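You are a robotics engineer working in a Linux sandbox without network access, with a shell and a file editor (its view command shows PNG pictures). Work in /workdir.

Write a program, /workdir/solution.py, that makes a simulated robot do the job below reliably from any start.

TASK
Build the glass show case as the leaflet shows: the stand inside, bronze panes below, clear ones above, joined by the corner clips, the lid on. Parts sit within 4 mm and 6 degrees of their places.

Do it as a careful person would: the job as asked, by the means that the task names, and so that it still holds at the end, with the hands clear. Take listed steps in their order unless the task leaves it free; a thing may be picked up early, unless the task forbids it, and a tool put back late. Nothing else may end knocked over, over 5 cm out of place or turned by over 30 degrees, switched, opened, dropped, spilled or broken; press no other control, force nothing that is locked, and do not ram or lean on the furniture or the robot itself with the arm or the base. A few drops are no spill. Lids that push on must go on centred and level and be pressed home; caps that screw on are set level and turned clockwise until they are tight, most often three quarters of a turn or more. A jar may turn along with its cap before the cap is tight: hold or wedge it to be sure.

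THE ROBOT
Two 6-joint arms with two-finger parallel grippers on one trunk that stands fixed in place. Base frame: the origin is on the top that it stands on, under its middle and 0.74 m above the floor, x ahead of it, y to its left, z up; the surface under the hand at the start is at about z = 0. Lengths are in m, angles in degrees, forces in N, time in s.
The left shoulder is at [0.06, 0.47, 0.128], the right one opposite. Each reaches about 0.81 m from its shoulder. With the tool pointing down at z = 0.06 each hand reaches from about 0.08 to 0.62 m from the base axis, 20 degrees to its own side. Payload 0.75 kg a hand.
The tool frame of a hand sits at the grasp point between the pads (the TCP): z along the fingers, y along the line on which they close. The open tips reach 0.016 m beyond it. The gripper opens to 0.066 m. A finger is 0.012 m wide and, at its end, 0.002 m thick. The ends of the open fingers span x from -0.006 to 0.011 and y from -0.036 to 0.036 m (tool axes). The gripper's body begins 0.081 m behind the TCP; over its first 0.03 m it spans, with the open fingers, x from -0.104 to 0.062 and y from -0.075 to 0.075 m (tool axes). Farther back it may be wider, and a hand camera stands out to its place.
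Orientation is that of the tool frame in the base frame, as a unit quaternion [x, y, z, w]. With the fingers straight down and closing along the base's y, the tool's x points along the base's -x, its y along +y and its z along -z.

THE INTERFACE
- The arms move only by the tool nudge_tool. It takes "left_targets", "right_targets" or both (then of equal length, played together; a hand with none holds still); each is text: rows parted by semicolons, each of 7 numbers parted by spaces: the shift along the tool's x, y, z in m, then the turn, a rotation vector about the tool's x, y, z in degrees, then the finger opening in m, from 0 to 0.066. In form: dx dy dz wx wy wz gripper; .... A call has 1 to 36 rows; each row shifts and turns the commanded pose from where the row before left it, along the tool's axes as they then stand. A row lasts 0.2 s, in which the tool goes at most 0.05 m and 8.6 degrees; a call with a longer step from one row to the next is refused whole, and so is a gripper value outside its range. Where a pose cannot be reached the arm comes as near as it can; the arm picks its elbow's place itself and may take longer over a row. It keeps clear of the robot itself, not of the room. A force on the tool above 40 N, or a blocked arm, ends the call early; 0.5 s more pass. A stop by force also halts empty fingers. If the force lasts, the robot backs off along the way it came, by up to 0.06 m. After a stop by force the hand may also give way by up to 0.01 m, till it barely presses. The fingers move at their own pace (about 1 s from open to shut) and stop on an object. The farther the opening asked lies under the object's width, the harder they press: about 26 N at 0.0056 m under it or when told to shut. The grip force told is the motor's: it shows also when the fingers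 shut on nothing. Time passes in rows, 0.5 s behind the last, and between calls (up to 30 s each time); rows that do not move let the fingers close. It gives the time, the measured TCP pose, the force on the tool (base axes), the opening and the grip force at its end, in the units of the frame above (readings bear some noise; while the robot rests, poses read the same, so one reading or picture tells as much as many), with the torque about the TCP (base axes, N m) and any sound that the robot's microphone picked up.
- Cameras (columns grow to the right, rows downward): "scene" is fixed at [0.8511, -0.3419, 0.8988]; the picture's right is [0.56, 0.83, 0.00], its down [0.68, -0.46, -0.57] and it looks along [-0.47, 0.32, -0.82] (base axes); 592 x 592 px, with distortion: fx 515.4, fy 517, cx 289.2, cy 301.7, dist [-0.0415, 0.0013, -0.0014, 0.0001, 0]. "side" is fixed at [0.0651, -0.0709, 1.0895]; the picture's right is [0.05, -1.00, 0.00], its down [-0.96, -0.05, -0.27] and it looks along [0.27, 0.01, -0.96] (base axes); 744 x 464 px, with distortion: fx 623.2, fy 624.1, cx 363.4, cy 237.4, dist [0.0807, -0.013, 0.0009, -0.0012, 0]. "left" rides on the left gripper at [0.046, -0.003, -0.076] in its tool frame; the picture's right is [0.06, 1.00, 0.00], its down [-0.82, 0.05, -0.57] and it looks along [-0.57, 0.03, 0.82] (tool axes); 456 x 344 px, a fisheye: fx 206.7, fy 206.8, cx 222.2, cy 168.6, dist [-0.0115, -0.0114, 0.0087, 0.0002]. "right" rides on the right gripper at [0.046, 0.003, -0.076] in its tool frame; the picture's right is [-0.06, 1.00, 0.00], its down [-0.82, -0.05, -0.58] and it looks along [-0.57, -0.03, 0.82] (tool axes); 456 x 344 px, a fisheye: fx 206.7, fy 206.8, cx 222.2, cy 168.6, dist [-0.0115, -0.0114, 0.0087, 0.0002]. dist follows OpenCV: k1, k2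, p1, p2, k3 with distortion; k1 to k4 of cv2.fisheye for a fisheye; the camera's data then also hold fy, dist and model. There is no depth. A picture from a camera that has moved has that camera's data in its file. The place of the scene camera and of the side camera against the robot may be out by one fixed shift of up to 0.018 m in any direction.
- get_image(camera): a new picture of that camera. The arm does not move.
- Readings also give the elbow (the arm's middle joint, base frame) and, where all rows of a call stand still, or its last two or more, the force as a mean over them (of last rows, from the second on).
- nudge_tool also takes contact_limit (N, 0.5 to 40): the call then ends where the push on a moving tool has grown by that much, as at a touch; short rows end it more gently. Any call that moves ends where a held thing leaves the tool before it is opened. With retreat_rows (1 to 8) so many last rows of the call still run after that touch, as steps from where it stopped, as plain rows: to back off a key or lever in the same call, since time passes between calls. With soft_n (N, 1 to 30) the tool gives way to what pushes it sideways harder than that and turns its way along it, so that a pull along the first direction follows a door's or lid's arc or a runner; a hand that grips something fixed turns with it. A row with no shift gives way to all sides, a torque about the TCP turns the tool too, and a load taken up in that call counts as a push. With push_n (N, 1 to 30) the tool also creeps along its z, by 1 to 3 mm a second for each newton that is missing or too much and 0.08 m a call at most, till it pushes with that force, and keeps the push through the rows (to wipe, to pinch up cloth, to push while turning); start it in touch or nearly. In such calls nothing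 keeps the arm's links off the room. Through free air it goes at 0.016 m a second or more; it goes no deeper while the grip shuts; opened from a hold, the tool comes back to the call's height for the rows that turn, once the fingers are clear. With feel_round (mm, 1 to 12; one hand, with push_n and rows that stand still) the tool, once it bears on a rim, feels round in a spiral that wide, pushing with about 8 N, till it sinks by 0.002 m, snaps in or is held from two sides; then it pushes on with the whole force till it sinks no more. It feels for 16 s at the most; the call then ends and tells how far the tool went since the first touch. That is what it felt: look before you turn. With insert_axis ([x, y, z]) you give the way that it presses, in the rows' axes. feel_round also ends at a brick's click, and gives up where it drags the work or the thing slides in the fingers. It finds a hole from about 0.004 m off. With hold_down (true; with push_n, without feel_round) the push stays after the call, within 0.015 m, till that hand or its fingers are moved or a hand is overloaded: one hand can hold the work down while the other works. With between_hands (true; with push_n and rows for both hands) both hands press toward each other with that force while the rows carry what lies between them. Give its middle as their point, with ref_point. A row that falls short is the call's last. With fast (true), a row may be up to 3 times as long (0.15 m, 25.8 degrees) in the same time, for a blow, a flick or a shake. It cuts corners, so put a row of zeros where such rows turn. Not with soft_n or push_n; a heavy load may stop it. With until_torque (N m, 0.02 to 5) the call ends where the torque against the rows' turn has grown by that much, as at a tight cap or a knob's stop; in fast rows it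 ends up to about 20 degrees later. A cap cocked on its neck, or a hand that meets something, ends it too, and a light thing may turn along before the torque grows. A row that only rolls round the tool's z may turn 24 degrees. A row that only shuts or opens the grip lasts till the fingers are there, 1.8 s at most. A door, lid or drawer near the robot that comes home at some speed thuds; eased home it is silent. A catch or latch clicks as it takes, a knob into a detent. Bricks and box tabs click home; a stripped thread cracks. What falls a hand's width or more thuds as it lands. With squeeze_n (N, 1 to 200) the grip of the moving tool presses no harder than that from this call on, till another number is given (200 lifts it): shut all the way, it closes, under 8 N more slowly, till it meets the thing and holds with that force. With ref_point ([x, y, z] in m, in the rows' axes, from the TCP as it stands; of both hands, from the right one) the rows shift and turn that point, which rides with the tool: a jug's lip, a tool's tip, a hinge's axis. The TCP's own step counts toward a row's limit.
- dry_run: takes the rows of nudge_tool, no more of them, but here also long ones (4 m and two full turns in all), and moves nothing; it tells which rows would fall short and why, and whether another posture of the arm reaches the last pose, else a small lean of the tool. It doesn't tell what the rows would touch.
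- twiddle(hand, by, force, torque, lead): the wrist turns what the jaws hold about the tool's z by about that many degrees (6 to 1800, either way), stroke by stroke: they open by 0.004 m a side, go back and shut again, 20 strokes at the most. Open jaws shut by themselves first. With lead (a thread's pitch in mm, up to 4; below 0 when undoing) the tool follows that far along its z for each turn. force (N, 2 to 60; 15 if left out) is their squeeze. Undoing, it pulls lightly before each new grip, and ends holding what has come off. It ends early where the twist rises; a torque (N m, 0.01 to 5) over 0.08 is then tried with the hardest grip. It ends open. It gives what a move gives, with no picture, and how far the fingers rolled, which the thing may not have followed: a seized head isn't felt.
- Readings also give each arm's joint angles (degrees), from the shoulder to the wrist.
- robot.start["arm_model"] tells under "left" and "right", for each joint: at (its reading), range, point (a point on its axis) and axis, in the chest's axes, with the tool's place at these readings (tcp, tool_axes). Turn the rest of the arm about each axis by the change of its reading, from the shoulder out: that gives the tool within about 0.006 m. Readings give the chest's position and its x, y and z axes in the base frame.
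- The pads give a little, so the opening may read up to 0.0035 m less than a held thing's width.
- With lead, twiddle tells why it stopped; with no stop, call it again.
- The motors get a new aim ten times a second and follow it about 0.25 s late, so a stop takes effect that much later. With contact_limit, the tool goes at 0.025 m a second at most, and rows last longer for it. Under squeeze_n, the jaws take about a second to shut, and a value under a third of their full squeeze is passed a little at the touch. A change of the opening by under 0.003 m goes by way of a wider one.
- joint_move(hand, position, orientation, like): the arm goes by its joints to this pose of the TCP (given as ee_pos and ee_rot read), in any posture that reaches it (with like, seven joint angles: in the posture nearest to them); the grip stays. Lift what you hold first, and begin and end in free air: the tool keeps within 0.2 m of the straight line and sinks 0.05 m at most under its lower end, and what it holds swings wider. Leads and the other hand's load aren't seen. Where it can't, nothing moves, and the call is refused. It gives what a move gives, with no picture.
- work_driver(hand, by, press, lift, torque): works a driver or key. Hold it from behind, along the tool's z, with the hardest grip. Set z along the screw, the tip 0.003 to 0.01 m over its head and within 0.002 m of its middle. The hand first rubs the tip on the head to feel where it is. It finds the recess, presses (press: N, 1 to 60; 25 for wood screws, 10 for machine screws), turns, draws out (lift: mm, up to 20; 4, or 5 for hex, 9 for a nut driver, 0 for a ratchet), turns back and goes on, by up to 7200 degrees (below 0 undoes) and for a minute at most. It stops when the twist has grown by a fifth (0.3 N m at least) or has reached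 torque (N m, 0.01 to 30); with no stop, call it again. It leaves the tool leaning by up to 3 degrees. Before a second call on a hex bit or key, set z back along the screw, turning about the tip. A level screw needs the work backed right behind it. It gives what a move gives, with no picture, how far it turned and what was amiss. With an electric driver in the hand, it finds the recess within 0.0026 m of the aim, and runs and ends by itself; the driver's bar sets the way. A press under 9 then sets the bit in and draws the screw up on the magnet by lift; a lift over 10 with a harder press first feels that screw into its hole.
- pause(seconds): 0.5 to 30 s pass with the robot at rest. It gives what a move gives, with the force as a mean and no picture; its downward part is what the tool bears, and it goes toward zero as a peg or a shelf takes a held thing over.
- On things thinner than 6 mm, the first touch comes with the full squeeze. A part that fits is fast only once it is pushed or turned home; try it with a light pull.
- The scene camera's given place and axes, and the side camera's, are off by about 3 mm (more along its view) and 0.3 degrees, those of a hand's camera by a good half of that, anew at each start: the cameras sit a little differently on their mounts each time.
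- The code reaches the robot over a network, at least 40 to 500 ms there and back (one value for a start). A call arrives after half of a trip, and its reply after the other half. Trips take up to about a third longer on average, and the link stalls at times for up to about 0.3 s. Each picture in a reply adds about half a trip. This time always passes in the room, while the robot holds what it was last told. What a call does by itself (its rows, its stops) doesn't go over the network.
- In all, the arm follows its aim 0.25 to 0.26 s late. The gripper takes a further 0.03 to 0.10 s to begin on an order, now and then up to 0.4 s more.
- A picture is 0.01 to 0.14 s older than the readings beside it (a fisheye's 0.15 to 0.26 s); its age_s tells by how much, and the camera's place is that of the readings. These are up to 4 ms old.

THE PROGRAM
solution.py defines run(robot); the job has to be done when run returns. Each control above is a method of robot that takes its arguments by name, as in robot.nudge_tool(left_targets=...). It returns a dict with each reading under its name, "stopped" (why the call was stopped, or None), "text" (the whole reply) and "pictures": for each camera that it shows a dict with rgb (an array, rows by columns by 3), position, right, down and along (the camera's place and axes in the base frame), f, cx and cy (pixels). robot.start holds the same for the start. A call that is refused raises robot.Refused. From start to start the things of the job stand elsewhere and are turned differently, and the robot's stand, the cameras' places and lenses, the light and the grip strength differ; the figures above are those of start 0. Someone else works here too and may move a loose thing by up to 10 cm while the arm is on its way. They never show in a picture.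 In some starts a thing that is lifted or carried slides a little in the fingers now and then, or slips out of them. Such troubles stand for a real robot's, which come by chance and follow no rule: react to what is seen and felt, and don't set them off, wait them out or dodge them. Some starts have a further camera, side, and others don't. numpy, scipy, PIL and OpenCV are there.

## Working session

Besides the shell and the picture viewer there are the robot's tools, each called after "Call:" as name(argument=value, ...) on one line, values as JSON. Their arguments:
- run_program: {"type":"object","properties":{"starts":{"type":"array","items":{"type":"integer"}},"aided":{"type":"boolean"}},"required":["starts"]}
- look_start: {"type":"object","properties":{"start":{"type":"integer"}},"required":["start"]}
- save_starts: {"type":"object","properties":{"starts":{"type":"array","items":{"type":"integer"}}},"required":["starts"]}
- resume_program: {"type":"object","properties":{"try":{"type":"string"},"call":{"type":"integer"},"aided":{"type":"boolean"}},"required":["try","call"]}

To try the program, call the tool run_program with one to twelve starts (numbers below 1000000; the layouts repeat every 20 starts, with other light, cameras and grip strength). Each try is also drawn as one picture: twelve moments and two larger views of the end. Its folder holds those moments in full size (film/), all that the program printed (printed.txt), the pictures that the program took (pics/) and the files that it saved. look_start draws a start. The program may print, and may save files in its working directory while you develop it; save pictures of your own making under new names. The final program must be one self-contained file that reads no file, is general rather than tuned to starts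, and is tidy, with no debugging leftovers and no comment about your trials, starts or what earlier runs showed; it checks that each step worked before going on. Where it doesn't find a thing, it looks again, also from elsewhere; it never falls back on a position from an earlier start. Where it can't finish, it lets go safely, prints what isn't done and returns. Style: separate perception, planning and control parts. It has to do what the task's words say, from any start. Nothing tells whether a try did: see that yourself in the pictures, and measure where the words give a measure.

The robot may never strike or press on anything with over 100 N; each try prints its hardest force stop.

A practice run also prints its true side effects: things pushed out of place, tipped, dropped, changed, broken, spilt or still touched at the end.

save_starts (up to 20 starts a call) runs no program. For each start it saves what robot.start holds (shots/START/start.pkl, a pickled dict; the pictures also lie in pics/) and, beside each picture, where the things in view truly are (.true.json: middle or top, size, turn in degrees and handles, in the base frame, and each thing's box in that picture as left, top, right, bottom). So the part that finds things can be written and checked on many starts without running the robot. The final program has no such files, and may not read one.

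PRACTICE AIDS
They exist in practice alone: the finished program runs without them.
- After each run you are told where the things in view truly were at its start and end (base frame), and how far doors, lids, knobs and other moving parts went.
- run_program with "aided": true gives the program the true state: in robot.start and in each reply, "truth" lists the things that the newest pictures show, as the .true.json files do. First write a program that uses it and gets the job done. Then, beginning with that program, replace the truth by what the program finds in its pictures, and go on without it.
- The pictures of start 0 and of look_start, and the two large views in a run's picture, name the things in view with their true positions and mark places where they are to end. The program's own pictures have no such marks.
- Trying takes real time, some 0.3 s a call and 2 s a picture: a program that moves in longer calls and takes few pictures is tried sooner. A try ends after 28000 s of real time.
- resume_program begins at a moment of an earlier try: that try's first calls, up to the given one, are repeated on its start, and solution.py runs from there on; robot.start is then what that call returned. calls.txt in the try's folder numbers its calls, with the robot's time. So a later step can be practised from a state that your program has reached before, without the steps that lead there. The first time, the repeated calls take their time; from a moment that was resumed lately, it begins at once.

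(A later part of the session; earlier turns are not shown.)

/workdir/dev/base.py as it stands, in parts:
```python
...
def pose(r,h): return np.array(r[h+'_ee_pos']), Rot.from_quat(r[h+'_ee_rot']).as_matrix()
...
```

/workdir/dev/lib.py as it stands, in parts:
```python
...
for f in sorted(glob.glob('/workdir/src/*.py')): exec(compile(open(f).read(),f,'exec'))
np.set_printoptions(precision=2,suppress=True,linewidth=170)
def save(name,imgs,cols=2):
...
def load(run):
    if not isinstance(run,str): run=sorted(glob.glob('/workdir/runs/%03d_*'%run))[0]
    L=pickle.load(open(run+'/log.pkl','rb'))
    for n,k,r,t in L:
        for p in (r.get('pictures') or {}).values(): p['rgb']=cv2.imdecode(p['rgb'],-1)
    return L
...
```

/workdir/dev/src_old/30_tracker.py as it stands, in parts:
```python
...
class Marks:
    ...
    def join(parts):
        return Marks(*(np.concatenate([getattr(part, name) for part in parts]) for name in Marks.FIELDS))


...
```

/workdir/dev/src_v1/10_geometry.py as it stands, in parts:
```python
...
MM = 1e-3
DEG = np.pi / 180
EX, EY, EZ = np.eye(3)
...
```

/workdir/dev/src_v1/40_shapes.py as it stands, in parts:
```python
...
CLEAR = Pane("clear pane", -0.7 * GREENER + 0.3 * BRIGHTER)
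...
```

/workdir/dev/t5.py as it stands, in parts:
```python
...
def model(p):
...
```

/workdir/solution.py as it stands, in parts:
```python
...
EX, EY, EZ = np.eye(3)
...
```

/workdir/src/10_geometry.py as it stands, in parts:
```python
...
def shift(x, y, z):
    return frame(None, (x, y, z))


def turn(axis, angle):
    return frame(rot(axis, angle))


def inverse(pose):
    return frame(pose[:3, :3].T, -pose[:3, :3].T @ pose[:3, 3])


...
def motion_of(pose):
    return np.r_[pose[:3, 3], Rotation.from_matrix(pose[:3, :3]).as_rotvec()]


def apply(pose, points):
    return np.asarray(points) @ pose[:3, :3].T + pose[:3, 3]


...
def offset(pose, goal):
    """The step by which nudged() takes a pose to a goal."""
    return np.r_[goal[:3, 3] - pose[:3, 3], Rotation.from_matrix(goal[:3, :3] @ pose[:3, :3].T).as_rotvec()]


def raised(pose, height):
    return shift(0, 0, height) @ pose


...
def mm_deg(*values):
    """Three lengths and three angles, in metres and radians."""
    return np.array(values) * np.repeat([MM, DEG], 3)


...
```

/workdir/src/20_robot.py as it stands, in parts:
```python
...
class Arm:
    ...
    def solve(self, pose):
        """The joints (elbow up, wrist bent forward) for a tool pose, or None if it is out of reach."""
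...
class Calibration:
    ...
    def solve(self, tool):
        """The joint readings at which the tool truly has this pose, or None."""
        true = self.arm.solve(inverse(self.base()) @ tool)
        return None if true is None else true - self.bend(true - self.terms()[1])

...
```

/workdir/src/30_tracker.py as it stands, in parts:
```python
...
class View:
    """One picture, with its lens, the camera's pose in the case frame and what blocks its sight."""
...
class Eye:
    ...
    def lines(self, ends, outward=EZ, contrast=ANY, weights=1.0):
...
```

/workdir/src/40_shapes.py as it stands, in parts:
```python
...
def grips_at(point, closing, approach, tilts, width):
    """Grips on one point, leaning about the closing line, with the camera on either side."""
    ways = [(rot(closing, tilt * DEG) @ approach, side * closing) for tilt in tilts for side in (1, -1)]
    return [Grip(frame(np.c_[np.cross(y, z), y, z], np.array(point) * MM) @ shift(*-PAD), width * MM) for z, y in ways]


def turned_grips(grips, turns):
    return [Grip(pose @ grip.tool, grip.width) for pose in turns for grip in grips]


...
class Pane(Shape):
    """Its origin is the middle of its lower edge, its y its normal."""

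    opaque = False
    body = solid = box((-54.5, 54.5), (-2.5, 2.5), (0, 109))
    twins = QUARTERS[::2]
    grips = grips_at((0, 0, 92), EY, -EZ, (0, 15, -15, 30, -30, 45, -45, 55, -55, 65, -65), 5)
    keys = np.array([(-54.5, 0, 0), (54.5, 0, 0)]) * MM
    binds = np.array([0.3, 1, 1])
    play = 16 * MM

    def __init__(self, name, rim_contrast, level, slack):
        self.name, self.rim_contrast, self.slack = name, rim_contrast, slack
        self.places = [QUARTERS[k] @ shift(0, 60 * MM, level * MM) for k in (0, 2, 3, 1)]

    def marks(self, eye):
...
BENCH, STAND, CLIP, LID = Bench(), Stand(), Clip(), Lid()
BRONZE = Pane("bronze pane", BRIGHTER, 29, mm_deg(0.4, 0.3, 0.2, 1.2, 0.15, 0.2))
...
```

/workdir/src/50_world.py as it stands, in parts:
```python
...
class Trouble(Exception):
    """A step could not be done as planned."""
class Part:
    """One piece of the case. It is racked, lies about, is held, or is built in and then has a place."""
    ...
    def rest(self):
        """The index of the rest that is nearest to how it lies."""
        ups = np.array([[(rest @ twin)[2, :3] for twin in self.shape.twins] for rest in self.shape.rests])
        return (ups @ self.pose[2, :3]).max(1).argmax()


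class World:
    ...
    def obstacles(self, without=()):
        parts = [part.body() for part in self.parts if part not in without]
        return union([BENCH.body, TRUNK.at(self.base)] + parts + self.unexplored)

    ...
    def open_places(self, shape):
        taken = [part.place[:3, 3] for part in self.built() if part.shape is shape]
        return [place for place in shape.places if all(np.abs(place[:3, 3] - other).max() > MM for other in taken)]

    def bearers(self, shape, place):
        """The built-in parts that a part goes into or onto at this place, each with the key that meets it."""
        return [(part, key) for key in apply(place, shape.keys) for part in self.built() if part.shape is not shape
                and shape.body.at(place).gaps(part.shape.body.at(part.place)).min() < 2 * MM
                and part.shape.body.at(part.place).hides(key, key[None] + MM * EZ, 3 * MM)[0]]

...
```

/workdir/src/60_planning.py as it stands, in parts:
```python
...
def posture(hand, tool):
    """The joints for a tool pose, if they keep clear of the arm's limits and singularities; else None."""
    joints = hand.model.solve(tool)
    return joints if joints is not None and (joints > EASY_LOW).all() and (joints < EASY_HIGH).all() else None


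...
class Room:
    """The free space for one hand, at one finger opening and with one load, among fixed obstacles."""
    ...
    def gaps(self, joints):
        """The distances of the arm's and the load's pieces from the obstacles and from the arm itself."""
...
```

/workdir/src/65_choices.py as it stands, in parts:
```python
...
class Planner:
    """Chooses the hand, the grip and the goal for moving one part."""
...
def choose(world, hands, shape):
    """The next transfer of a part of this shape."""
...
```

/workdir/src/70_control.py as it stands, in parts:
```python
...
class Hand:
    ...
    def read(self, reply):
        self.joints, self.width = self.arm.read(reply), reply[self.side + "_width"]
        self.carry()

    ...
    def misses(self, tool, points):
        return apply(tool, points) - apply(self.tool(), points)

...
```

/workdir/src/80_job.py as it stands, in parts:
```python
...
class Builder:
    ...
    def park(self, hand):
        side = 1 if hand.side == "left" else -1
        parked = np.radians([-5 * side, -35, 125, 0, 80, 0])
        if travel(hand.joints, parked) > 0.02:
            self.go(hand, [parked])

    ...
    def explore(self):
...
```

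```bash
cd /workdir; cat > dev/hooks.py <<'E'
import pickle, io, time, traceback, sys, base64, zlib
np.set_printoptions(precision=2, suppress=True, linewidth=200)
U6 = mm_deg(1, 1, 1, 1, 1, 1)
class _P(pickle.Pickler):
    def persistent_id(s, o):
        if isinstance(o, type) and globals().get(o.__name__) is o: return ('g', o.__name__)
        if isinstance(o, Shape): return ('g', [k for k in ('STAND', 'BRONZE', 'CLIP', 'CLEAR', 'LID') if globals()[k] is o][0])
        if o is globals().get('ROBOT', 0): return ('g', 'ROBOT')
        if isinstance(o, np.ndarray) and o.ndim == 3 and o.size > 100000: return ('none',)
class _U(pickle.Unpickler):
    def persistent_load(s, p): return globals()[p[1]] if p[0] == 'g' else None
def freeze(o):
    f = io.BytesIO(); _P(f, 4).dump(o); return zlib.compress(f.getvalue(), 1)
def thaw(b): return _U(io.BytesIO(zlib.decompress(b))).load()
def wrap(cls, name, before=None, after=None):
    old = getattr(cls, name)
    def new(s, *a, **k):
        if before: before(s, *a)
        r = old(s, *a, **k)
        if after: after(s, r, *a)
        return r
    setattr(cls, name, new)
E
cat > dev/logger.py <<'E'
def _pack(r):
    r = dict(r)
    if r.get('pictures'):
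        r['pictures'] = {c: dict(p, rgb=cv2.imencode('.png', np.asarray(p['rgb']))[1]) for c, p in r['pictures'].items()}
    return r
class Logged:
    def __init__(s, robot):
        s._r = robot; s.start = robot.start; s.Refused = robot.Refused; s.log = [('start', {}, _pack(robot.start), 0)]; s.truth = robot.start.get('truth') or []
        s.snaps = []; s.lines = []; s.t0 = time.time()
    def __getattr__(s, name):
        def call(**kw):
            t = time.time(); r = getattr(s._r, name)(**kw); s.log.append((name, kw, _pack(r), time.time() - t))
            if r.get('truth'): s.truth = r['truth']
            return r
        return call
    def save(s):
        pickle.dump(s.log, open('log.pkl', 'wb')); pickle.dump(s.snaps, open('snaps.pkl', 'wb')); open('trace.txt', 'w').write('\n'.join(s.lines) + '\n')
def say(*a, loud=False):
    line = '%d ' % (len(ROBOT.log) - 1) + ' '.join(str(x) for x in a); ROBOT.lines.append(line)
    if loud: print(line)
def snap(tag, *o): ROBOT.snaps.append((tag, len(ROBOT.log) - 1, freeze(o)))
def r1(v): return ' '.join('%.1f' % x for x in np.ravel(v))
def _looked(s, v, hand):
    v.index = len(ROBOT.log) - 1
    if not v.located: say('  unlocated', hand.side)
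def _measured(s, r, views, guesses, *a):
    for p, f in r.items():
        ref = guesses[p][0]
        say('   meas', p.shape.name, 'sup %.2f n %d' % (f.support, f.count), 'd', r1(motion_of(inverse(ref) @ f.pose) / U6))
def _surveyed(s, seat, hand, place):
    p = hand.part
    say('  survey keys', ' | '.join(r1(k) for k in (apply(inverse(seat) @ p.pose, p.shape.keys) - p.shape.keys) / MM), 'rot', r1(motion_of(inverse(seat) @ p.pose)[3:] / DEG), 'seat', r1(offset(place, seat) / U6), 'w %.1f' % (hand.width / MM))
def _fetch(s, t):
    tool = t.part.pose @ t.grip.tool
    say('FETCH', t.part.shape.name, t.hand.side, 'from', r1(t.part.pose[:3, 3] / MM), 'rest', t.part.rest() if t.part.shape.rests else '-', 'to', r1(t.goal[:3, 3] / MM), 'final' if t.final else 'regrip', 'cost %.1f' % t.cost, 'lean %.0f' % np.degrees(np.arccos(-tool[2, 2].clip(-1, 1))), 't %.0f' % (time.time() - ROBOT.t0))
wrap(Sight, 'look', lambda s, *a: snap('look', s, *a), _looked)
wrap(Sight, 'measure', lambda s, *a: snap('measure', s, *a), _measured)
wrap(Builder, 'survey', None, _surveyed)
wrap(Builder, 'fetch', _fetch)
for _n in ('add', 'insert', 'let_go'): wrap(Builder, _n, (lambda n: lambda s, *a: (snap(n, s, *a), say(n) if n != 'add' else 0))(_n))
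wrap(Hand, 'settle', None, lambda s, r, tool, pts, tol: say('   settled', r1(s.misses(tool, pts).mean(0) / MM)))
wrap(Hand, 'play', None, lambda s, r, path, free, *a: ROBOT.snaps.append(('play', len(ROBOT.log) - 1, (s.side, path[0], path[-1], s.joints, s.aim, s.heading, s.bias, free, s.part and s.part.shape.name))))
_ti = Trouble.__init__
def _tinit(s, *a):
    _ti(s, *a)
    if 'ROBOT' in globals(): say('TROUBLE', *a, loud=True)
Trouble.__init__ = _tinit
_run = run
def run(robot):
    global ROBOT
    ROBOT = r = Logged(robot); t = time.time()
    try: _run(r)
    except Exception: traceback.print_exc(file=sys.stdout, limit=-4)
    finally:
        r.save(); print('calls', len(r.log) - 1, 'real %.0f in calls %.0f' % (time.time() - t, sum(l[3] for l in r.log)))
E
cat > dev/truthparts.py <<'E'
def parts_from(things, base):
    out = {}
    for t in things:
        c = np.array(t['centre']);c[:2] = apply(base, c)[:2];yaw = t['yaw'] * DEG
        if t['name'] == 'corner clip': p = Part(CLIP, shift(*c) @ turn(EZ, yaw + np.pi) @ shift(-.009, -.009, 0))
        elif t['name'] == 'display stand': p = Part(STAND, shift(*c) @ shift(0, 0, -.034))
        elif t['name'] == 'case lid': p = Part(LID, shift(*c) @ turn(EZ, yaw) @ shift(0, 0, -.0215))
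        else: continue
        out[tuple(c.round(2))] = p
    return list(out.values())
def find_parts(builder, views):
    things = [t for l in ROBOT.log for t in (l[2].get('truth') or [])]
    pl = [t for t in things if t['name'] == 'case plinth'][0]['centre']
    return parts_from(things, shift(-pl[0], -pl[1], 0))
E
python3 - <<'E'
s=open('/workdir/dev/lib.py').read()
s=s.replace("np.set_printoptions(precision=2,suppress=True,linewidth=170)","exec(open('/workdir/dev/hooks.py').read())")
s+='''
import json
def rundir(run): return sorted(glob.glob('/workdir/runs/%03d_*'%run))[0] if not isinstance(run,str) else run
def snaps(run): return pickle.load(open(rundir(run)+'/snaps.pkl','rb'))
class Replay:
    def __init__(s,L,i=0): s.L,s.i,s.start=L,i,L[0][2]
    def get_image(s,camera):
        s.i+=1;assert s.L[s.i][0]=='get_image',s.L[s.i][0];return s.L[s.i][2]
def refill(v,L):
    w=View(L[v.index][2]['pictures'][L[v.index][1]['camera']]);v.rgb,v.smooth=w.rgb,w.smooth;return v
FITS=[]
wrap(Fit,'__init__',None,lambda s,*a:(FITS.append(s),FITS.__delitem__(slice(0,-20))))
def start_of(n): return pickle.load(open(f'/workdir/shots/{n}/start.pkl','rb'))
def truth_of(n): return [t for f in glob.glob(f'/workdir/shots/{n}/pics/*.true.json') for t in json.load(open(f))['things']]
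'''
open('/workdir/dev/lib.py','w').write(s)
E
cat > dev/plan.py <<'E'
exec(open('dev/lib.py').read());exec(open('dev/truthparts.py').read())
class R: pass
for n in map(int,sys.argv[1:]):
    r=R();r.start=start_of(n);B=Builder(r);T=truth_of(n);pl=[t for t in T if t['name']=='case plinth'][0]['centre']
    base=shift(-pl[0],-pl[1],0);B.world.base=base
    for h in B.hands: h.model.rough_base=base
    B.world.parts+=parts_from(T,base);B.world.unexplored=[]
    for shape in BUILD_ORDER:
        while B.world.open_places(shape):
            t0=time.time();t=choose(B.world,B.hands,shape)
            if t.hand is None: print('NONE',shape.name);break
            tool=t.goal@t.grip.tool;a=t.hand.model.solve(t.part.pose@t.grip.tool);b=t.hand.model.solve(tool)
            print(n,shape.name,t.hand.side,(t.part.pose[:2,3]/MM).round(),'->',(t.goal[:2,3]/MM).round(),t.final,'cost %.1f'%t.cost,'z',tool[:3,2],'xz %.1f'%tool[2,0],(a/DEG).round()[2:],(b/DEG).round()[2:],len(B.world.bearers(shape,t.goal)),'%.1fs'%(time.time()-t0))
            t.part.pose=t.goal;t.part.racked=False
            if t.final: t.part.place=t.goal
E
python3 dev/plan.py 3 12
```

```text
3 stand left [163. 362.] -> [0. 0.] True cost 0.1 z [ 0.07 -0.25 -0.97] xz -0.3 [116.  -3.  46.   9.] [69. -2. 64.  7.] 0 0.8s
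3 bronze pane left [131. 175.] -> [ 0. 60.] True cost 0.1 z [ 0.  0. -1.] xz 0.0 [  77.    0.   79. -136.] [ 65.   0.  85. -67.] 0 0.5s
3 bronze pane right [  5. 175.] -> [ -0. -60.] True cost 1.1 z [ 0.5  -0.   -0.87] xz -0.5 [ 58.  13.  56. -27.] [106. -33.  64.  89.] 0 0.3s
3 bronze pane left [ 47. 175.] -> [60. -0.] True cost 0.5 z [-0.   -0.26 -0.97] xz 0.3 [79.  8. 90. 30.] [  54.   -7.   76. -150.] 0 0.2s
3 bronze pane left [ 89. 175.] -> [-60.   0.] True cost 0.1 z [-0.   -0.26 -0.97] xz -0.3 [ 96. -12.  61.  49.] [71. -4. 68. 17.] 0 0.1s
3 clip left [-24. 367.] -> [-60.  60.] True cost 0.2 z [ 0.  0. -1.] xz 0.0 [137.   0.  52.  -7.] [ 67.   0.  87. -71.] 2 0.4s
3 clip left [ 52. 366.] -> [60. 60.] True cost 0.3 z [ 0.26 -0.   -0.97] xz -0.3 [ 125.   16.   59. -122.] [ 64.  14.  82. -69.] 2 0.3s
3 clip left [ 71. 286.] -> [-60. -60.] True cost 0.6 z [ 0.   -0.5  -0.87] xz -0.5 [131. -43.  43.  98.] [ 73. -10.  53.  20.] 2 0.2s
3 clip left [-85. 336.] -> [ 60. -60.] True cost 0.7 z [-0.   -0.5  -0.87] xz 0.5 [146. -34.  58. -51.] [  57.  -16.   62. -146.] 2 0.1s
3 clear pane right [  89. -175.] -> [ -0. -60.] True cost 0.1 z [ 0.  0. -1.] xz 0.0 [103.   0.  70. -49.] [74.  0. 96. 61.] 2 0.4s
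3 clear pane right [   5. -175.] -> [60. -0.] True cost 0.2 z [ 0.    0.26 -0.97] xz 0.3 [125.  13.  56. 127.] [ 65.   9.  85. 145.] 2 0.3s
3 clear pane right [  47. -175.] -> [-60.   0.] True cost 0.2 z [ 0.  0. -1.] xz 0.0 [111.   0.  69. 135.] [ 63.   0.  99. -18.] 2 0.2s
NONE clear pane
3 lid right [  33. -346.] -> [0. 0.] True cost 0.2 z [ 0.07  0.25 -0.97] xz -0.3 [146. -13.  42.  44.] [ 65.   3.  89. -11.] 3 0.6s
12 stand left [230. 374.] -> [0. 0.] True cost 0.1 z [ 0.13 -0.22 -0.97] xz -0.3 [94. -1. 51.  5.] [78.  1. 60. -3.] 0 0.9s
12 bronze pane left [ 47. 175.] -> [ 0. 60.] True cost 0.1 z [ 0.  0. -1.] xz 0.0 [93.  0. 73. 44.] [ 74.   0.  82. 121.] 0 0.4s
12 bronze pane left [  5. 175.] -> [ -0. -60.] True cost 0.9 z [ 0.71 -0.   -0.71] xz 0.7 [129. -59.  45. -80.] [58. 46. 77. 91.] 0 0.3s
12 bronze pane left [131. 175.] -> [60. -0.] True cost 0.2 z [-0.   -0.26 -0.97] xz 0.3 [  86.  -14.   67. -118.] [  61.   -9.   74. -142.] 0 0.2s
12 bronze pane left [ 89. 175.] -> [-60.   0.] True cost 0.1 z [ 0.  0. -1.] xz 0.0 [  86.    0.   76. -131.] [62.  0. 86. 21.] 0 0.1s
12 clip left [ 65. 425.] -> [-60.  60.] True cost 0.2 z [ 0.  0. -1.] xz 0.0 [ 123.    0.   54. -116.] [ 77.   0.  83. 116.] 2 0.7s
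12 clip left [ -1. 406.] -> [60. 60.] True cost 0.2 z [ 0.  0. -1.] xz 0.0 [ 135.    0.   52. -121.] [ 60.   0.  90. -55.] 2 0.4s
12 clip left [ 71. 286.] -> [-60. -60.] True cost 0.3 z [ 0.   -0.26 -0.97] xz -0.3 [120. -19.  50.  82.] [64. -6. 74. 23.] 2 0.2s
12 clip left [-27. 300.] -> [ 60. -60.] True cost 0.6 z [-0.   -0.5  -0.87] xz 0.5 [106.   2.  85.   3.] [  63.  -20.   62. -137.] 2 0.1s
12 clear pane right [  47. -175.] -> [ -0. -60.] True cost 0.5 z [ 0.26 -0.   -0.97] xz 0.3 [104.  13.  60. 123.] [  63.  -14.   92. -116.] 2 0.4s
12 clear pane right [   5. -175.] -> [60. -0.] True cost 0.5 z [ 0.    0.5  -0.87] xz 0.5 [120.  33.  48. 107.] [ 59.  20.  74. 138.] 2 0.3s
12 clear pane right [  89. -175.] -> [-60.   0.] True cost 0.3 z [ 0.    0.26 -0.97] xz -0.3 [ 95.  14.  63. -59.] [ 60.   6.  86. -24.] 2 0.1s
NONE clear pane
12 lid right [  77. -412.] -> [0. 0.] True cost 0.4 z [ 0.35  0.35 -0.87] xz -0.5 [139. -41.  33.  77.] [ 63. -11.  73.  22.] 3 0.6s
```

```bash
cd /workdir; cat > dev/t13.py <<'E'
exec(open('dev/lib.py').read())
class R: pass
for n in (3,12,5):
    r=R();r.start=start_of(n);B=Builder(r);T=truth_of(n);pl=[t for t in T if t['name']=='case plinth'][0]['centre']
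    base=shift(-pl[0],-pl[1],0);B.world.base=base;B.world.unexplored=[]
    for h in B.hands: h.model.rough_base=base
    p=B.world.parts[4];P=Planner(B.world,B.hands,p)
    for h in B.hands:
        for nm,pose,car in (('pick0',p.pose,0),('place',CLEAR.places[0],.04)):
            o=[]
            for g in CLEAR.grips:
                tool=pose@g.tool;q=posture(h,tool);q2=posture(h,raised(tool,.04))
                if q is not None:
                    rm=Room(h,P.obstacles,.021);gp=rm.gaps(q);k=gp.argmin();no=len(P.obstacles.counts)
                    o.append('%d%s:%.0f/%s c%.0f(%d,%d)'%(np.degrees(np.arccos(-tool[2,2]))*np.sign(tool[0,2]+tool[1,2]),'L' if tool[2,0]<0 else 'H',q[2]/DEG,'-' if q2 is None else '%.0f'%(q2[2]/DEG),gp[k]/MM,k//no,k%no))
            print(n,h.side,nm,o)
E
python3 dev/t13.py
```

```text
3 left pick0 ['-45H:35/- c3(2,15)', '-45L:30/- c2(1,15)', '-54H:53/48 c-1(3,15)', '-54L:51/46 c-4(1,15)', '-65H:63/60 c-4(3,15)', '-65L:62/59 c-5(1,15)']
3 left place ['0H:36/- c4(10,2)', '0H:37/- c-5(10,5)', '14L:49/33 c-9(10,5)', '14H:51/35 c10(10,2)', '29L:60/49 c2(10,5)', '29H:61/50 c18(10,2)', '45L:70/61 c5(7,10)', '45H:71/62 c1(7,10)', '54L:75/68 c-15(7,10)', '54H:76/69 c-18(7,10)', '65L:80/74 c-29(7,10)', '65H:81/75 c-31(7,10)']
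3 right pick0 ['0H:116/110 c16(2,15)', '0H:117/111 c16(0,15)', '-14H:107/102 c11(2,15)', '-14L:108/103 c11(0,15)', '14L:125/119 c11(2,15)', '14H:125/120 c11(0,15)', '-29H:99/95 c6(2,15)', '-29L:100/95 c-6(10,5)', '29L:133/128 c6(2,15)', '29H:134/129 c6(0,15)', '-45H:92/88 c3(2,15)', '-45L:93/89 c-31(10,5)', '45L:141/136 c2(3,15)', '45H:142/137 c3(0,15)', '-54H:88/- c-5(10,2)', '-54L:89/- c-44(10,5)', '54L:145/141 c-4(3,15)', '54H:146/142 c-1(1,15)', '65L:149/146 c-5(3,15)', '65H:149/146 c-4(1,15)']
3 right place ['14L:39/- c-9(10,5)', '14H:40/- c5(10,2)', '29L:52/38 c1(10,2)', '29H:53/40 c3(10,2)', '45L:63/53 c5(7,10)', '45H:63/54 c1(7,10)', '54L:68/61 c-15(7,10)', '54H:69/62 c-18(7,10)', '65L:73/67 c-29(7,10)', '65H:74/68 c-31(7,10)']
12 left pick0 ['-45H:52/46 c3(2,15)', '-45L:50/43 c2(1,15)', '-54H:64/61 c-1(3,15)', '-54L:63/59 c-4(1,15)', '-65H:72/70 c-4(3,15)', '-65L:71/69 c-5(1,15)']
12 left place ['0H:49/31 c13(10,2)', '0H:50/33 c-1(10,5)', '-14H:33/- c-9(10,2)', '-14L:35/- c-26(10,5)', '14L:61/50 c-2(10,5)', '14H:63/51 c17(10,2)', '29L:73/63 c4(10,5)', '29H:74/64 c19(10,2)', '45L:82/75 c6(10,5)', '45H:83/76 c15(10,2)', '54L:88/82 c10(10,5)', '54H:89/82 c15(10,2)', '65L:93/88 c11(10,5)', '65H:94/88 c6(10,5)']
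12 right pick0 ['0H:100/95 c16(2,15)', '0H:101/96 c16(0,15)', '-14H:90/85 c11(2,15)', '-14L:91/86 c11(0,15)', '14L:110/105 c11(2,15)', '14H:111/106 c11(0,15)', '-29H:80/75 c6(2,15)', '-29L:81/76 c-17(10,5)', '29L:120/115 c6(2,15)', '29H:120/116 c6(0,15)', '-45H:71/- c-0(10,2)', '-45L:71/- c-40(10,5)', '45L:128/124 c2(3,15)', '45H:129/125 c3(0,15)', '54L:133/129 c-4(3,15)', '54H:133/130 c-1(1,15)', '65L:136/133 c-5(3,15)', '65H:137/134 c-4(1,15)']
12 right place ['45L:31/- c-5(10,2)', '45H:34/- c-1(10,2)', '54L:44/29 c11(10,5)', '54H:45/32 c13(10,2)', '65L:52/43 c12(10,5)', '65H:53/44 c14(10,2)']
5 left pick0 ['-54H:41/34 c-1(3,15)', '-54L:38/30 c-4(1,15)', '-65H:53/50 c-4(3,15)', '-65L:52/48 c-5(1,15)']
5 left place ['14L:40/- c-5(10,5)', '14H:42/- c8(10,2)', '29L:55/43 c3(10,5)', '29H:57/45 c18(10,2)', '45L:67/58 c7(10,5)', '45H:68/59 c15(10,2)', '54L:73/66 c11(10,5)', '54H:74/67 c14(10,2)', '65L:79/73 c12(10,5)', '65H:80/74 c10(10,5)']
5 right pick0 ['0H:109/103 c16(2,15)', '0H:109/104 c16(0,15)', '-14H:100/95 c11(2,15)', '-14L:101/96 c11(0,15)', '14L:117/112 c11(2,15)', '14H:118/113 c11(0,15)', '-29H:92/88 c6(2,15)', '-29L:93/88 c-12(10,5)', '29L:125/120 c6(2,15)', '29H:126/121 c6(0,15)', '-45H:85/81 c-1(10,2)', '-45L:86/82 c-37(10,5)', '45L:132/128 c2(3,15)', '45H:133/129 c3(0,15)', '-54H:81/- c-10(10,2)', '-54L:81/- c-38(10,5)', '54L:136/133 c-4(3,15)', '54H:137/133 c-1(1,15)', '65L:139/136 c-5(3,15)', '65H:140/137 c-4(1,15)']
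5 right place ['29L:46/29 c-2(10,5)', '29H:48/32 c7(10,2)', '45L:60/50 c7(10,5)', '45H:61/51 c14(10,2)', '54L:67/59 c11(10,5)', '54H:67/60 c14(10,2)', '65L:72/66 c12(10,5)', '65H:73/67 c12(10,5)']
```

```bash
cd /workdir; python3 - <<'E'
def sub(f,a,b):
    s=open(f).read();assert a in s,(f,a);open(f,'w').write(s.replace(a,b,1))
sub('src/40_shapes.py','''    grips = grips_at((0, 0, 92), EY, -EZ, (0, 15, -15, 30, -30, 45, -45, 55, -55, 65, -65), 5)
''','''    grips = turned_grips(grips_at((0, 0, 92), EY, -EZ, (0, 15, 30), 5) + grips_at((5, 0, 95), EY, -EZ, (42,), 5)
                         + grips_at((22, 0, 94), EY, -EZ, (30, 42, 52), 5), twins)
''')
E
python3 dev/plan.py 3 12 5 | grep -E 'pane|NONE' | grep -v bronze
cat > dev/x3.py <<'E'
def probe(robot,B):
    h=B.hands[0];B.park(h);q0=h.aim
    for roll in (0,45,90,135,170):
        o=[]
        for pitch in (85,95,105,112,119):
            q=q0.copy();q[1]=-10*DEG;q[2]=80*DEG;q[4]=pitch*DEG;q[5]=roll*DEG
            ps=[h.arm.tool(q0+(q-q0)*s) for s in np.linspace(0,1,9)]
            rows='; '.join(' '.join('%.6f'%v for v in [*(motion_of(inverse(a)@b)/np.repeat([1,DEG],3)),.066]) for a,b in zip(ps,ps[1:]))
            say('dry',roll,pitch,'gap %.0f'%(Room(h,BENCH.table,.066).gaps(q)[10:].min()/MM),robot.dry_run(left_targets=rows)['text'][:230].replace('\n',' '))
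def run(robot):
    B=Builder(robot);B.explore();probe(robot,B)
    for shape in (STAND,BRONZE,BRONZE): B.add(shape)
E
cat > dev/mk.sh <<'E'
#!/bin/bash
# usage: mk.sh extra1.py extra2.py ...
cd /workdir; cat src/*.py dev/hooks.py "$@" dev/logger.py > solution.py; python3 -c "
import ast;ast.parse(open('solution.py').read())"
E
chmod +x dev/mk.sh; dev/mk.sh dev/truthparts.py dev/x3.py
```

```text
3 clear pane right [   5. -175.] -> [ -0. -60.] True cost 0.1 z [ 0.  0. -1.] xz 0.0 [116.   0.  68. -39.] [74.  0. 96. 61.] 2 0.6s
3 clear pane right [  47. -175.] -> [60. -0.] True cost 0.2 z [ 0.    0.26 -0.97] xz 0.3 [119.  14.  57. 121.] [ 65.   9.  85. 145.] 2 0.5s
3 clear pane right [  89. -175.] -> [-60.   0.] True cost 0.2 z [ 0.  0. -1.] xz 0.0 [104.   0.  70. 130.] [ 63.   0.  99. -18.] 2 0.3s
NONE clear pane
12 clear pane right [   5. -175.] -> [ -0. -60.] True cost 0.5 z [ 0.5  -0.   -0.87] xz 0.5 [123.  33.  49. 104.] [  75.  -29.   84. -105.] 2 0.9s
12 clear pane right [  47. -175.] -> [60. -0.] True cost 0.6 z [ 0.    0.5  -0.87] xz -0.5 [115.  33.  52. -78.] [ 63.  20.  74. -43.] 2 0.5s
12 clear pane right [  89. -175.] -> [-60.   0.] True cost 0.3 z [ 0.    0.26 -0.97] xz -0.3 [ 95.  14.  63. -59.] [ 60.   6.  86. -24.] 2 0.3s
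NONE clear pane
5 clear pane right [  47. -175.] -> [ -0. -60.] True cost 0.2 z [ 0.26 -0.   -0.97] xz 0.3 [111.  15.  60. 116.] [  77.  -13.   87. -118.] 2 0.8s
5 clear pane right [   5. -175.] -> [60. -0.] True cost 0.4 z [ 0.    0.5  -0.87] xz 0.5 [126.  34.  51.  99.] [ 72.  22.  71. 133.] 2 0.6s
5 clear pane right [  89. -175.] -> [-60.   0.] True cost 0.2 z [ 0.    0.26 -0.97] xz -0.3 [102.  15.  63. -66.] [ 75.   7.  81. -27.] 2 0.4s
NONE clear pane
```

Call:
run_program(starts=[3], aided=true)

```text
start 3: the program ran to its end; ended at 233 s after 187 calls; force stops 0; side effects: case low2 is still touched; picture: runs/009_start3/film.png
truly, at the start (base frame, m): display stand middle [0.418, 0.312, 0.049], turned 71.0 degrees; case lid middle [0.288, -0.396, 0.037], turned -175.0 degrees; bronze pane middle [0.26, 0.125, 0.07], turned -90.0 degrees; clear pane middle [0.26, -0.225, 0.07], turned -90.0 degrees; corner clip middle [0.233, 0.305, 0.031], turned 56.0 degrees; bronze pane middle [0.302, 0.125, 0.07], turned -90.0 degrees; clear pane middle [0.302, -0.225, 0.07], turned -90.0 degrees; corner clip middle [0.169, 0.299, 0.031], turned -132.0 degrees; bronze pane middle [0.344, 0.125, 0.07], turned -90.0 degrees; clear pane middle [0.344, -0.225, 0.07], turned -90.0 degrees; corner clip middle [0.312, 0.304, 0.031], turned 68.0 degrees; bronze pane middle [0.386, 0.125, 0.07], turned -90.0 degrees; clear pane middle [0.386, -0.225, 0.07], turned -90.0 degrees; corner clip middle [0.335, 0.245, 0.031], turned -180.0 degrees; case plinth middle [0.255, -0.05, 0.029], turned -90.0 degrees; show case job board middle [0.285, -0.05, 0.016], turned -90.0 degrees
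truly, at the end (base frame, m): display stand middle [0.255, -0.05, 0.061], turned 26.0 degrees; case lid middle [0.288, -0.396, 0.037], turned -175.0 degrees; bronze pane middle [0.26, 0.125, 0.07], turned -90.0 degrees; clear pane middle [0.26, -0.225, 0.07], turned -90.0 degrees; corner clip middle [0.233, 0.305, 0.031], turned 56.0 degrees; bronze pane middle [0.302, 0.125, 0.07], turned -90.0 degrees; clear pane middle [0.302, -0.225, 0.07], turned -90.0 degrees; corner clip middle [0.169, 0.299, 0.031], turned -132.0 degrees; bronze pane middle [0.255, 0.004, 0.115], turned 2.0 degrees; clear pane middle [0.344, -0.225, 0.07], turned -90.0 degrees; corner clip middle [0.312, 0.304, 0.031], turned 68.0 degrees; bronze pane middle [0.386, 0.125, 0.07], turned -90.0 degrees; clear pane middle [0.386, -0.225, 0.07], turned -90.0 degrees; corner clip middle [0.335, 0.245, 0.031], turned -180.0 degrees; case plinth middle [0.255, -0.05, 0.029], turned -90.0 degrees; show case job board middle [0.285, -0.05, 0.016], turned -90.0 degrees
187 TROUBLE the bronze pane would not go in
Traceback (most recent call last):
  File "solution.py", line 1551, in new
    r = old(s, *a, **k)
  File "solution.py", line 1518, in add
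    (self.insert if transfer.final else self.set_down)(transfer.hand, transfer.goal)
    ~~~~~~~~~~~~~~~~~~~~~~~~~~~~~~~~~~~~~~~~~~~~~~~~~~^^^^^^^^^^^^^^^^^^^^^^^^^^^^^^
  File "solution.py", line 1551, in new
    r = old(s, *a, **k)
  File "solution.py", line 1496, in insert
    raise Trouble(f"the {shape.name} would not go in")
<run_path>.Trouble: the bronze pane would not go in
calls 187 real 453 in calls 408
```

```bash
cd /workdir; cat runs/009_start3/trace.txt | cut -c1-260 | head -130
```

```text
17 dry 0 85 gap 34 every row is in reach
18 dry 0 95 gap 26 every row is in reach
19 dry 0 105 gap 24 every row is in reach
20 dry 0 112 gap 19 every row is in reach
21 dry 0 119 gap 13 every row is in reach
22 dry 45 85 gap 19 every row is in reach
23 dry 45 95 gap 21 every row is in reach
24 dry 45 105 gap 15 every row is in reach
25 dry 45 112 gap 4 every row is in reach
26 dry 45 119 gap -7 every row is in reach
27 dry 90 85 gap 19 every row is in reach
28 dry 90 95 gap 18 every row is in reach
29 dry 90 105 gap 12 every row is in reach
30 dry 90 112 gap 3 every row is in reach
31 dry 90 119 gap -8 every row is in reach
32 dry 135 85 gap 21 every row is in reach
33 dry 135 95 gap 14 every row is in reach
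34 dry 135 105 gap -4 every row is in reach
35 dry 135 112 gap -17 every row is in reach
36 dry 135 119 gap -31 every row is in reach
37 dry 170 85 gap 22 every row is in reach
38 dry 170 95 gap 12 every row is in reach
39 dry 170 105 gap -8 every row is in reach
40 dry 170 112 gap -23 every row is in reach
41 dry 170 119 gap -38 every row is in reach
41 FETCH stand left from 163.0 362.0 15.0 rest 0 to 0.0 0.0 29.0 final cost 0.1 lean 15 t 53
44    meas stand sup 0.52 n 126 d 1.2 -1.2 -0.0 -0.4 0.1 -0.0
45    settled 0.7 1.1 0.2
46    settled -0.4 0.3 0.6
48 insert
53    meas stand sup 0.37 n 209 d -2.3 1.6 1.7 1.1 1.7 0.0
53   survey keys -3.2 1.3 19.7 | -3.2 1.3 20.3 | -3.2 1.3 20.4 | -3.2 1.3 19.8 rot 1.1 1.8 0.0 seat 0.0 0.0 0.0 0.0 0.0 0.0 w 42.3
57    settled 1.7 0.5 0.1
59    meas stand sup 0.42 n 211 d -0.1 -0.0 0.2 0.0 0.3 -0.0
59   survey keys -0.7 -1.8 18.3 | -0.7 -1.8 18.4 | -0.7 -1.8 18.6 | -0.7 -1.8 18.5 rot -0.3 0.6 -0.0 seat 0.0 0.0 0.0 0.0 0.0 0.0 w 42.3
62    settled -0.3 -0.1 0.6
65    meas stand sup 0.42 n 203 d -0.8 0.5 1.0 0.1 -0.1 0.0
65   survey keys -0.2 -0.3 12.6 | -0.2 -0.3 12.5 | -0.2 -0.4 12.5 | -0.2 -0.3 12.5 rot -0.0 -0.2 0.1 seat 0.0 0.0 0.0 0.0 0.0 0.0 w 42.3
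68    meas stand sup 0.41 n 212 d 1.6 -2.3 -0.6 -2.1 -1.0 -0.2
68   survey keys 1.2 -2.7 18.3 | 1.2 -2.7 17.6 | 1.2 -2.7 17.8 | 1.1 -2.7 18.5 rot -2.1 -1.2 -0.2 seat 0.0 0.0 0.0 0.0 0.0 0.0 w 42.3
72    settled -0.5 0.2 -0.4
75    meas stand sup 0.39 n 204 d -1.0 1.6 1.0 1.1 0.6 0.1
75   survey keys -0.5 0.2 12.4 | -0.5 0.2 12.6 | -0.5 0.1 12.5 | -0.4 0.2 12.3 rot 0.8 0.4 0.2 seat 0.0 0.0 0.0 0.0 0.0 0.0 w 42.3
78    meas stand sup 0.40 n 209 d -1.0 1.5 0.0 1.4 1.1 0.1
78   survey keys -1.9 1.1 18.9 | -1.9 1.0 19.8 | -1.8 0.9 19.7 | -1.8 1.0 18.9 rot 2.1 1.7 0.3 seat 0.0 0.0 0.0 0.0 0.0 0.0 w 42.3
82    settled 0.3 -0.3 -0.6
85    meas stand sup 0.47 n 215 d 0.5 0.1 0.6 0.0 -0.8 0.1
85   survey keys 1.2 -1.1 14.2 | 1.2 -1.1 13.9 | 1.2 -1.2 13.7 | 1.2 -1.1 14.0 rot -0.1 -1.3 0.1 seat 0.0 0.0 0.0 0.0 0.0 0.0 w 42.3
88    meas stand sup 0.44 n 213 d 0.8 -0.5 -0.5 -0.3 -0.2 -0.0
88   survey keys 2.1 -1.8 18.9 | 2.1 -1.9 18.4 | 2.2 -1.9 18.3 | 2.2 -1.8 18.7 rot -0.6 -1.3 0.0 seat 0.0 0.0 0.0 0.0 0.0 0.0 w 42.3
92    settled 0.8 -1.5 -0.3
95    meas stand sup 0.42 n 171 d 0.2 -0.6 0.1 -0.6 -0.3 -0.1
95   survey keys -0.6 -1.1 9.8 | -0.6 -1.1 9.6 | -0.6 -1.0 9.7 | -0.7 -1.1 9.9 rot -0.6 -0.3 -0.3 seat 0.0 0.0 0.0 0.0 0.0 0.0 w 42.3
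98    meas stand sup 0.42 n 161 d -0.0 0.1 -0.2 -0.1 0.1 -0.0
98   survey keys -0.4 -0.3 0.6 | -0.5 -0.4 0.4 | -0.4 -0.4 0.6 | -0.4 -0.4 0.7 rot -0.7 0.0 0.1 seat 0.0 0.0 0.0 0.0 0.0 0.0 w 42.3
98 let_go
101    meas stand sup 0.43 n 70 d 0.1 -0.3 -0.7 1.0 -0.4 0.0
101 FETCH bronze pane left from 89.0 175.0 15.0 rest - to 0.0 60.0 29.0 final cost 0.1 lean 0 t 206
104    meas bronze pane sup 0.62 n 61 d -0.0 -0.1 -0.0 -0.1 -0.0 0.1
105    settled -0.2 -0.2 -2.0
106    settled -0.2 -0.7 -1.9
108 insert
113    meas bronze pane sup 0.42 n 133 d 0.8 -1.3 -1.8 -0.6 -1.3 0.1
113   survey keys -1.6 -1.0 28.5 | -1.7 -1.3 23.3 rot -0.5 2.7 -0.2 seat 0.0 0.0 0.0 0.0 0.0 0.0 w 4.3
116    settled 3.0 -0.2 0.3
119    meas bronze pane sup 0.41 n 112 d -0.0 -0.0 1.2 0.1 0.4 -0.1
119   survey keys 0.1 3.5 13.7 | 0.1 2.9 12.8 rot 0.9 0.5 -0.3 seat 0.0 0.0 0.0 0.0 0.0 0.0 w 4.3
122    meas bronze pane sup 0.40 n 128 d -0.8 -0.7 -2.6 -0.2 0.3 -0.0
122   survey keys -0.5 4.5 16.7 | -0.5 3.6 15.5 rot 0.9 0.6 -0.5 seat 0.0 0.0 0.0 0.0 0.0 0.0 w 4.3
126    settled -0.8 1.1 -0.8
128    meas bronze pane sup 0.39 n 133 d 0.7 -0.2 0.0 0.1 -0.1 0.0
128   survey keys 2.4 0.8 19.7 | 2.1 0.3 27.2 rot 0.1 -4.0 -0.3 seat 0.0 0.0 0.0 0.0 0.0 0.0 w 4.3
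131    settled -1.0 1.1 1.1
134    meas bronze pane sup 0.42 n 103 d 0.6 0.4 -1.9 0.1 -0.1 0.1
134   survey keys -1.9 0.4 6.6 | -1.9 0.6 6.8 rot 0.5 -0.1 0.1 seat 0.0 0.0 0.0 0.0 0.0 0.0 w 4.3
137    meas bronze pane sup 0.43 n 100 d 0.8 -0.1 -2.0 -0.1 0.4 -0.2
137   survey keys -3.2 2.3 4.5 | -3.3 2.5 2.8 rot 0.9 0.9 0.1 seat 0.0 0.0 0.0 0.0 0.0 0.0 w 4.3
140    meas bronze pane sup 0.38 n 125 d 0.3 -5.2 -2.1 -2.4 0.4 0.1
140   survey keys -3.3 -4.0 20.1 | -3.3 -3.5 17.6 rot -1.8 1.3 0.2 seat 0.0 0.0 0.0 0.0 0.0 0.0 w 4.3
144    settled -2.9 1.5 -1.5
146    meas bronze pane sup 0.35 n 126 d 0.5 0.4 -0.5 0.2 -0.0 -0.0
146   survey keys -5.1 2.0 27.7 | -5.4 1.8 19.5 rot 0.5 4.3 -0.1 seat 0.0 0.0 0.0 0.0 0.0 0.0 w 4.3
150    settled 1.3 -1.0 0.5
153    meas bronze pane sup 0.37 n 101 d -0.3 0.1 0.1 0.1 -0.3 0.1
153   survey keys 0.0 1.6 8.1 | 0.0 1.3 8.1 rot 0.5 -0.0 -0.2 seat 0.0 0.0 0.0 0.0 0.0 0.0 w 4.3
156    meas bronze pane sup 0.33 n 105 d -2.2 0.2 1.5 0.4 0.9 -0.7
156   survey keys -1.8 2.8 3.0 | -1.8 1.7 1.1 rot 0.9 1.0 -0.5 seat 0.0 0.0 0.0 0.0 0.0 0.0 w 4.3
159    meas bronze pane sup 0.38 n 123 d 1.8 -2.2 -1.8 -1.4 -0.1 0.9
159   survey keys -1.1 -1.6 19.0 | -1.1 -1.0 17.1 rot -0.9 1.0 0.3 seat 0.0 0.0 0.0 0.0 0.0 0.0 w 4.3
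163    settled -2.1 -1.4 0.3
165    meas bronze pane sup 0.39 n 121 d -0.6 -1.0 0.4 -0.5 0.3 -0.1
165   survey keys -0.3 -2.4 19.4 | -0.5 -2.7 25.7 rot -0.7 -3.3 -0.2 seat 0.0 0.0 0.0 0.0 0.0 0.0 w 4.3
166    settled 0.2 -0.2 -0.3
168    meas bronze pane sup 0.36 n 123 d 0.1 -1.8 0.1 -0.8 0.9 -0.4
168   survey keys 2.3 -2.0 20.0 | 2.2 -2.8 25.6 rot -1.2 -2.9 -0.5 seat 0.0 0.0 0.0 0.0 0.0 0.0 w 4.3
170    settled 0.0 0.1 0.9
173    meas bronze pane sup 0.32 n 107 d 2.2 -0.4 2.1 0.1 -1.4 -0.8
173   survey keys 0.7 0.2 4.4 | 0.6 -1.6 6.9 rot 0.0 -1.3 -0.9 seat 0.0 0.0 0.0 0.0 0.0 0.0 w 4.3
176    meas bronze pane sup 0.30 n 106 d -0.6 0.0 0.2 0.3 0.1 -0.5
176   survey keys -1.2 0.9 2.1 | -1.2 0.3 1.8 rot 0.7 0.2 -0.3 seat 0.0 0.0 0.0 0.0 0.0 0.0 w 4.3
179    meas bronze pane sup 0.33 n 129 d 0.6 0.5 -0.2 0.1 0.2 0.4
179   survey keys -1.6 -0.0 17.6 | -1.6 0.1 16.6 rot 0.6 0.5 0.1 seat 0.0 0.0 0.0 0.0 0.0 0.0 w 4.3
181    settled -0.5 -0.2 0.3
184    meas bronze pane sup 0.33 n 109 d -0.8 0.0 2.8 0.2 0.2 -0.2
184   survey keys 0.6 1.5 13.0 | 0.6 0.7 12.6 rot 0.6 0.2 -0.4 seat 0.0 0.0 0.0 0.0 0.0 0.0 w 4.3
187    meas bronze pane sup 0.32 n 129 d -0.9 0.7 -2.8 0.4 0.8 -0.1
187   survey keys 0.4 2.7 18.1 | 0.3 1.6 16.6 rot 1.0 0.8 -0.6 seat 0.0 0.0 0.0 0.0 0.0 0.0 w 4.3
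187 TROUBLE the bronze pane would not go in
```

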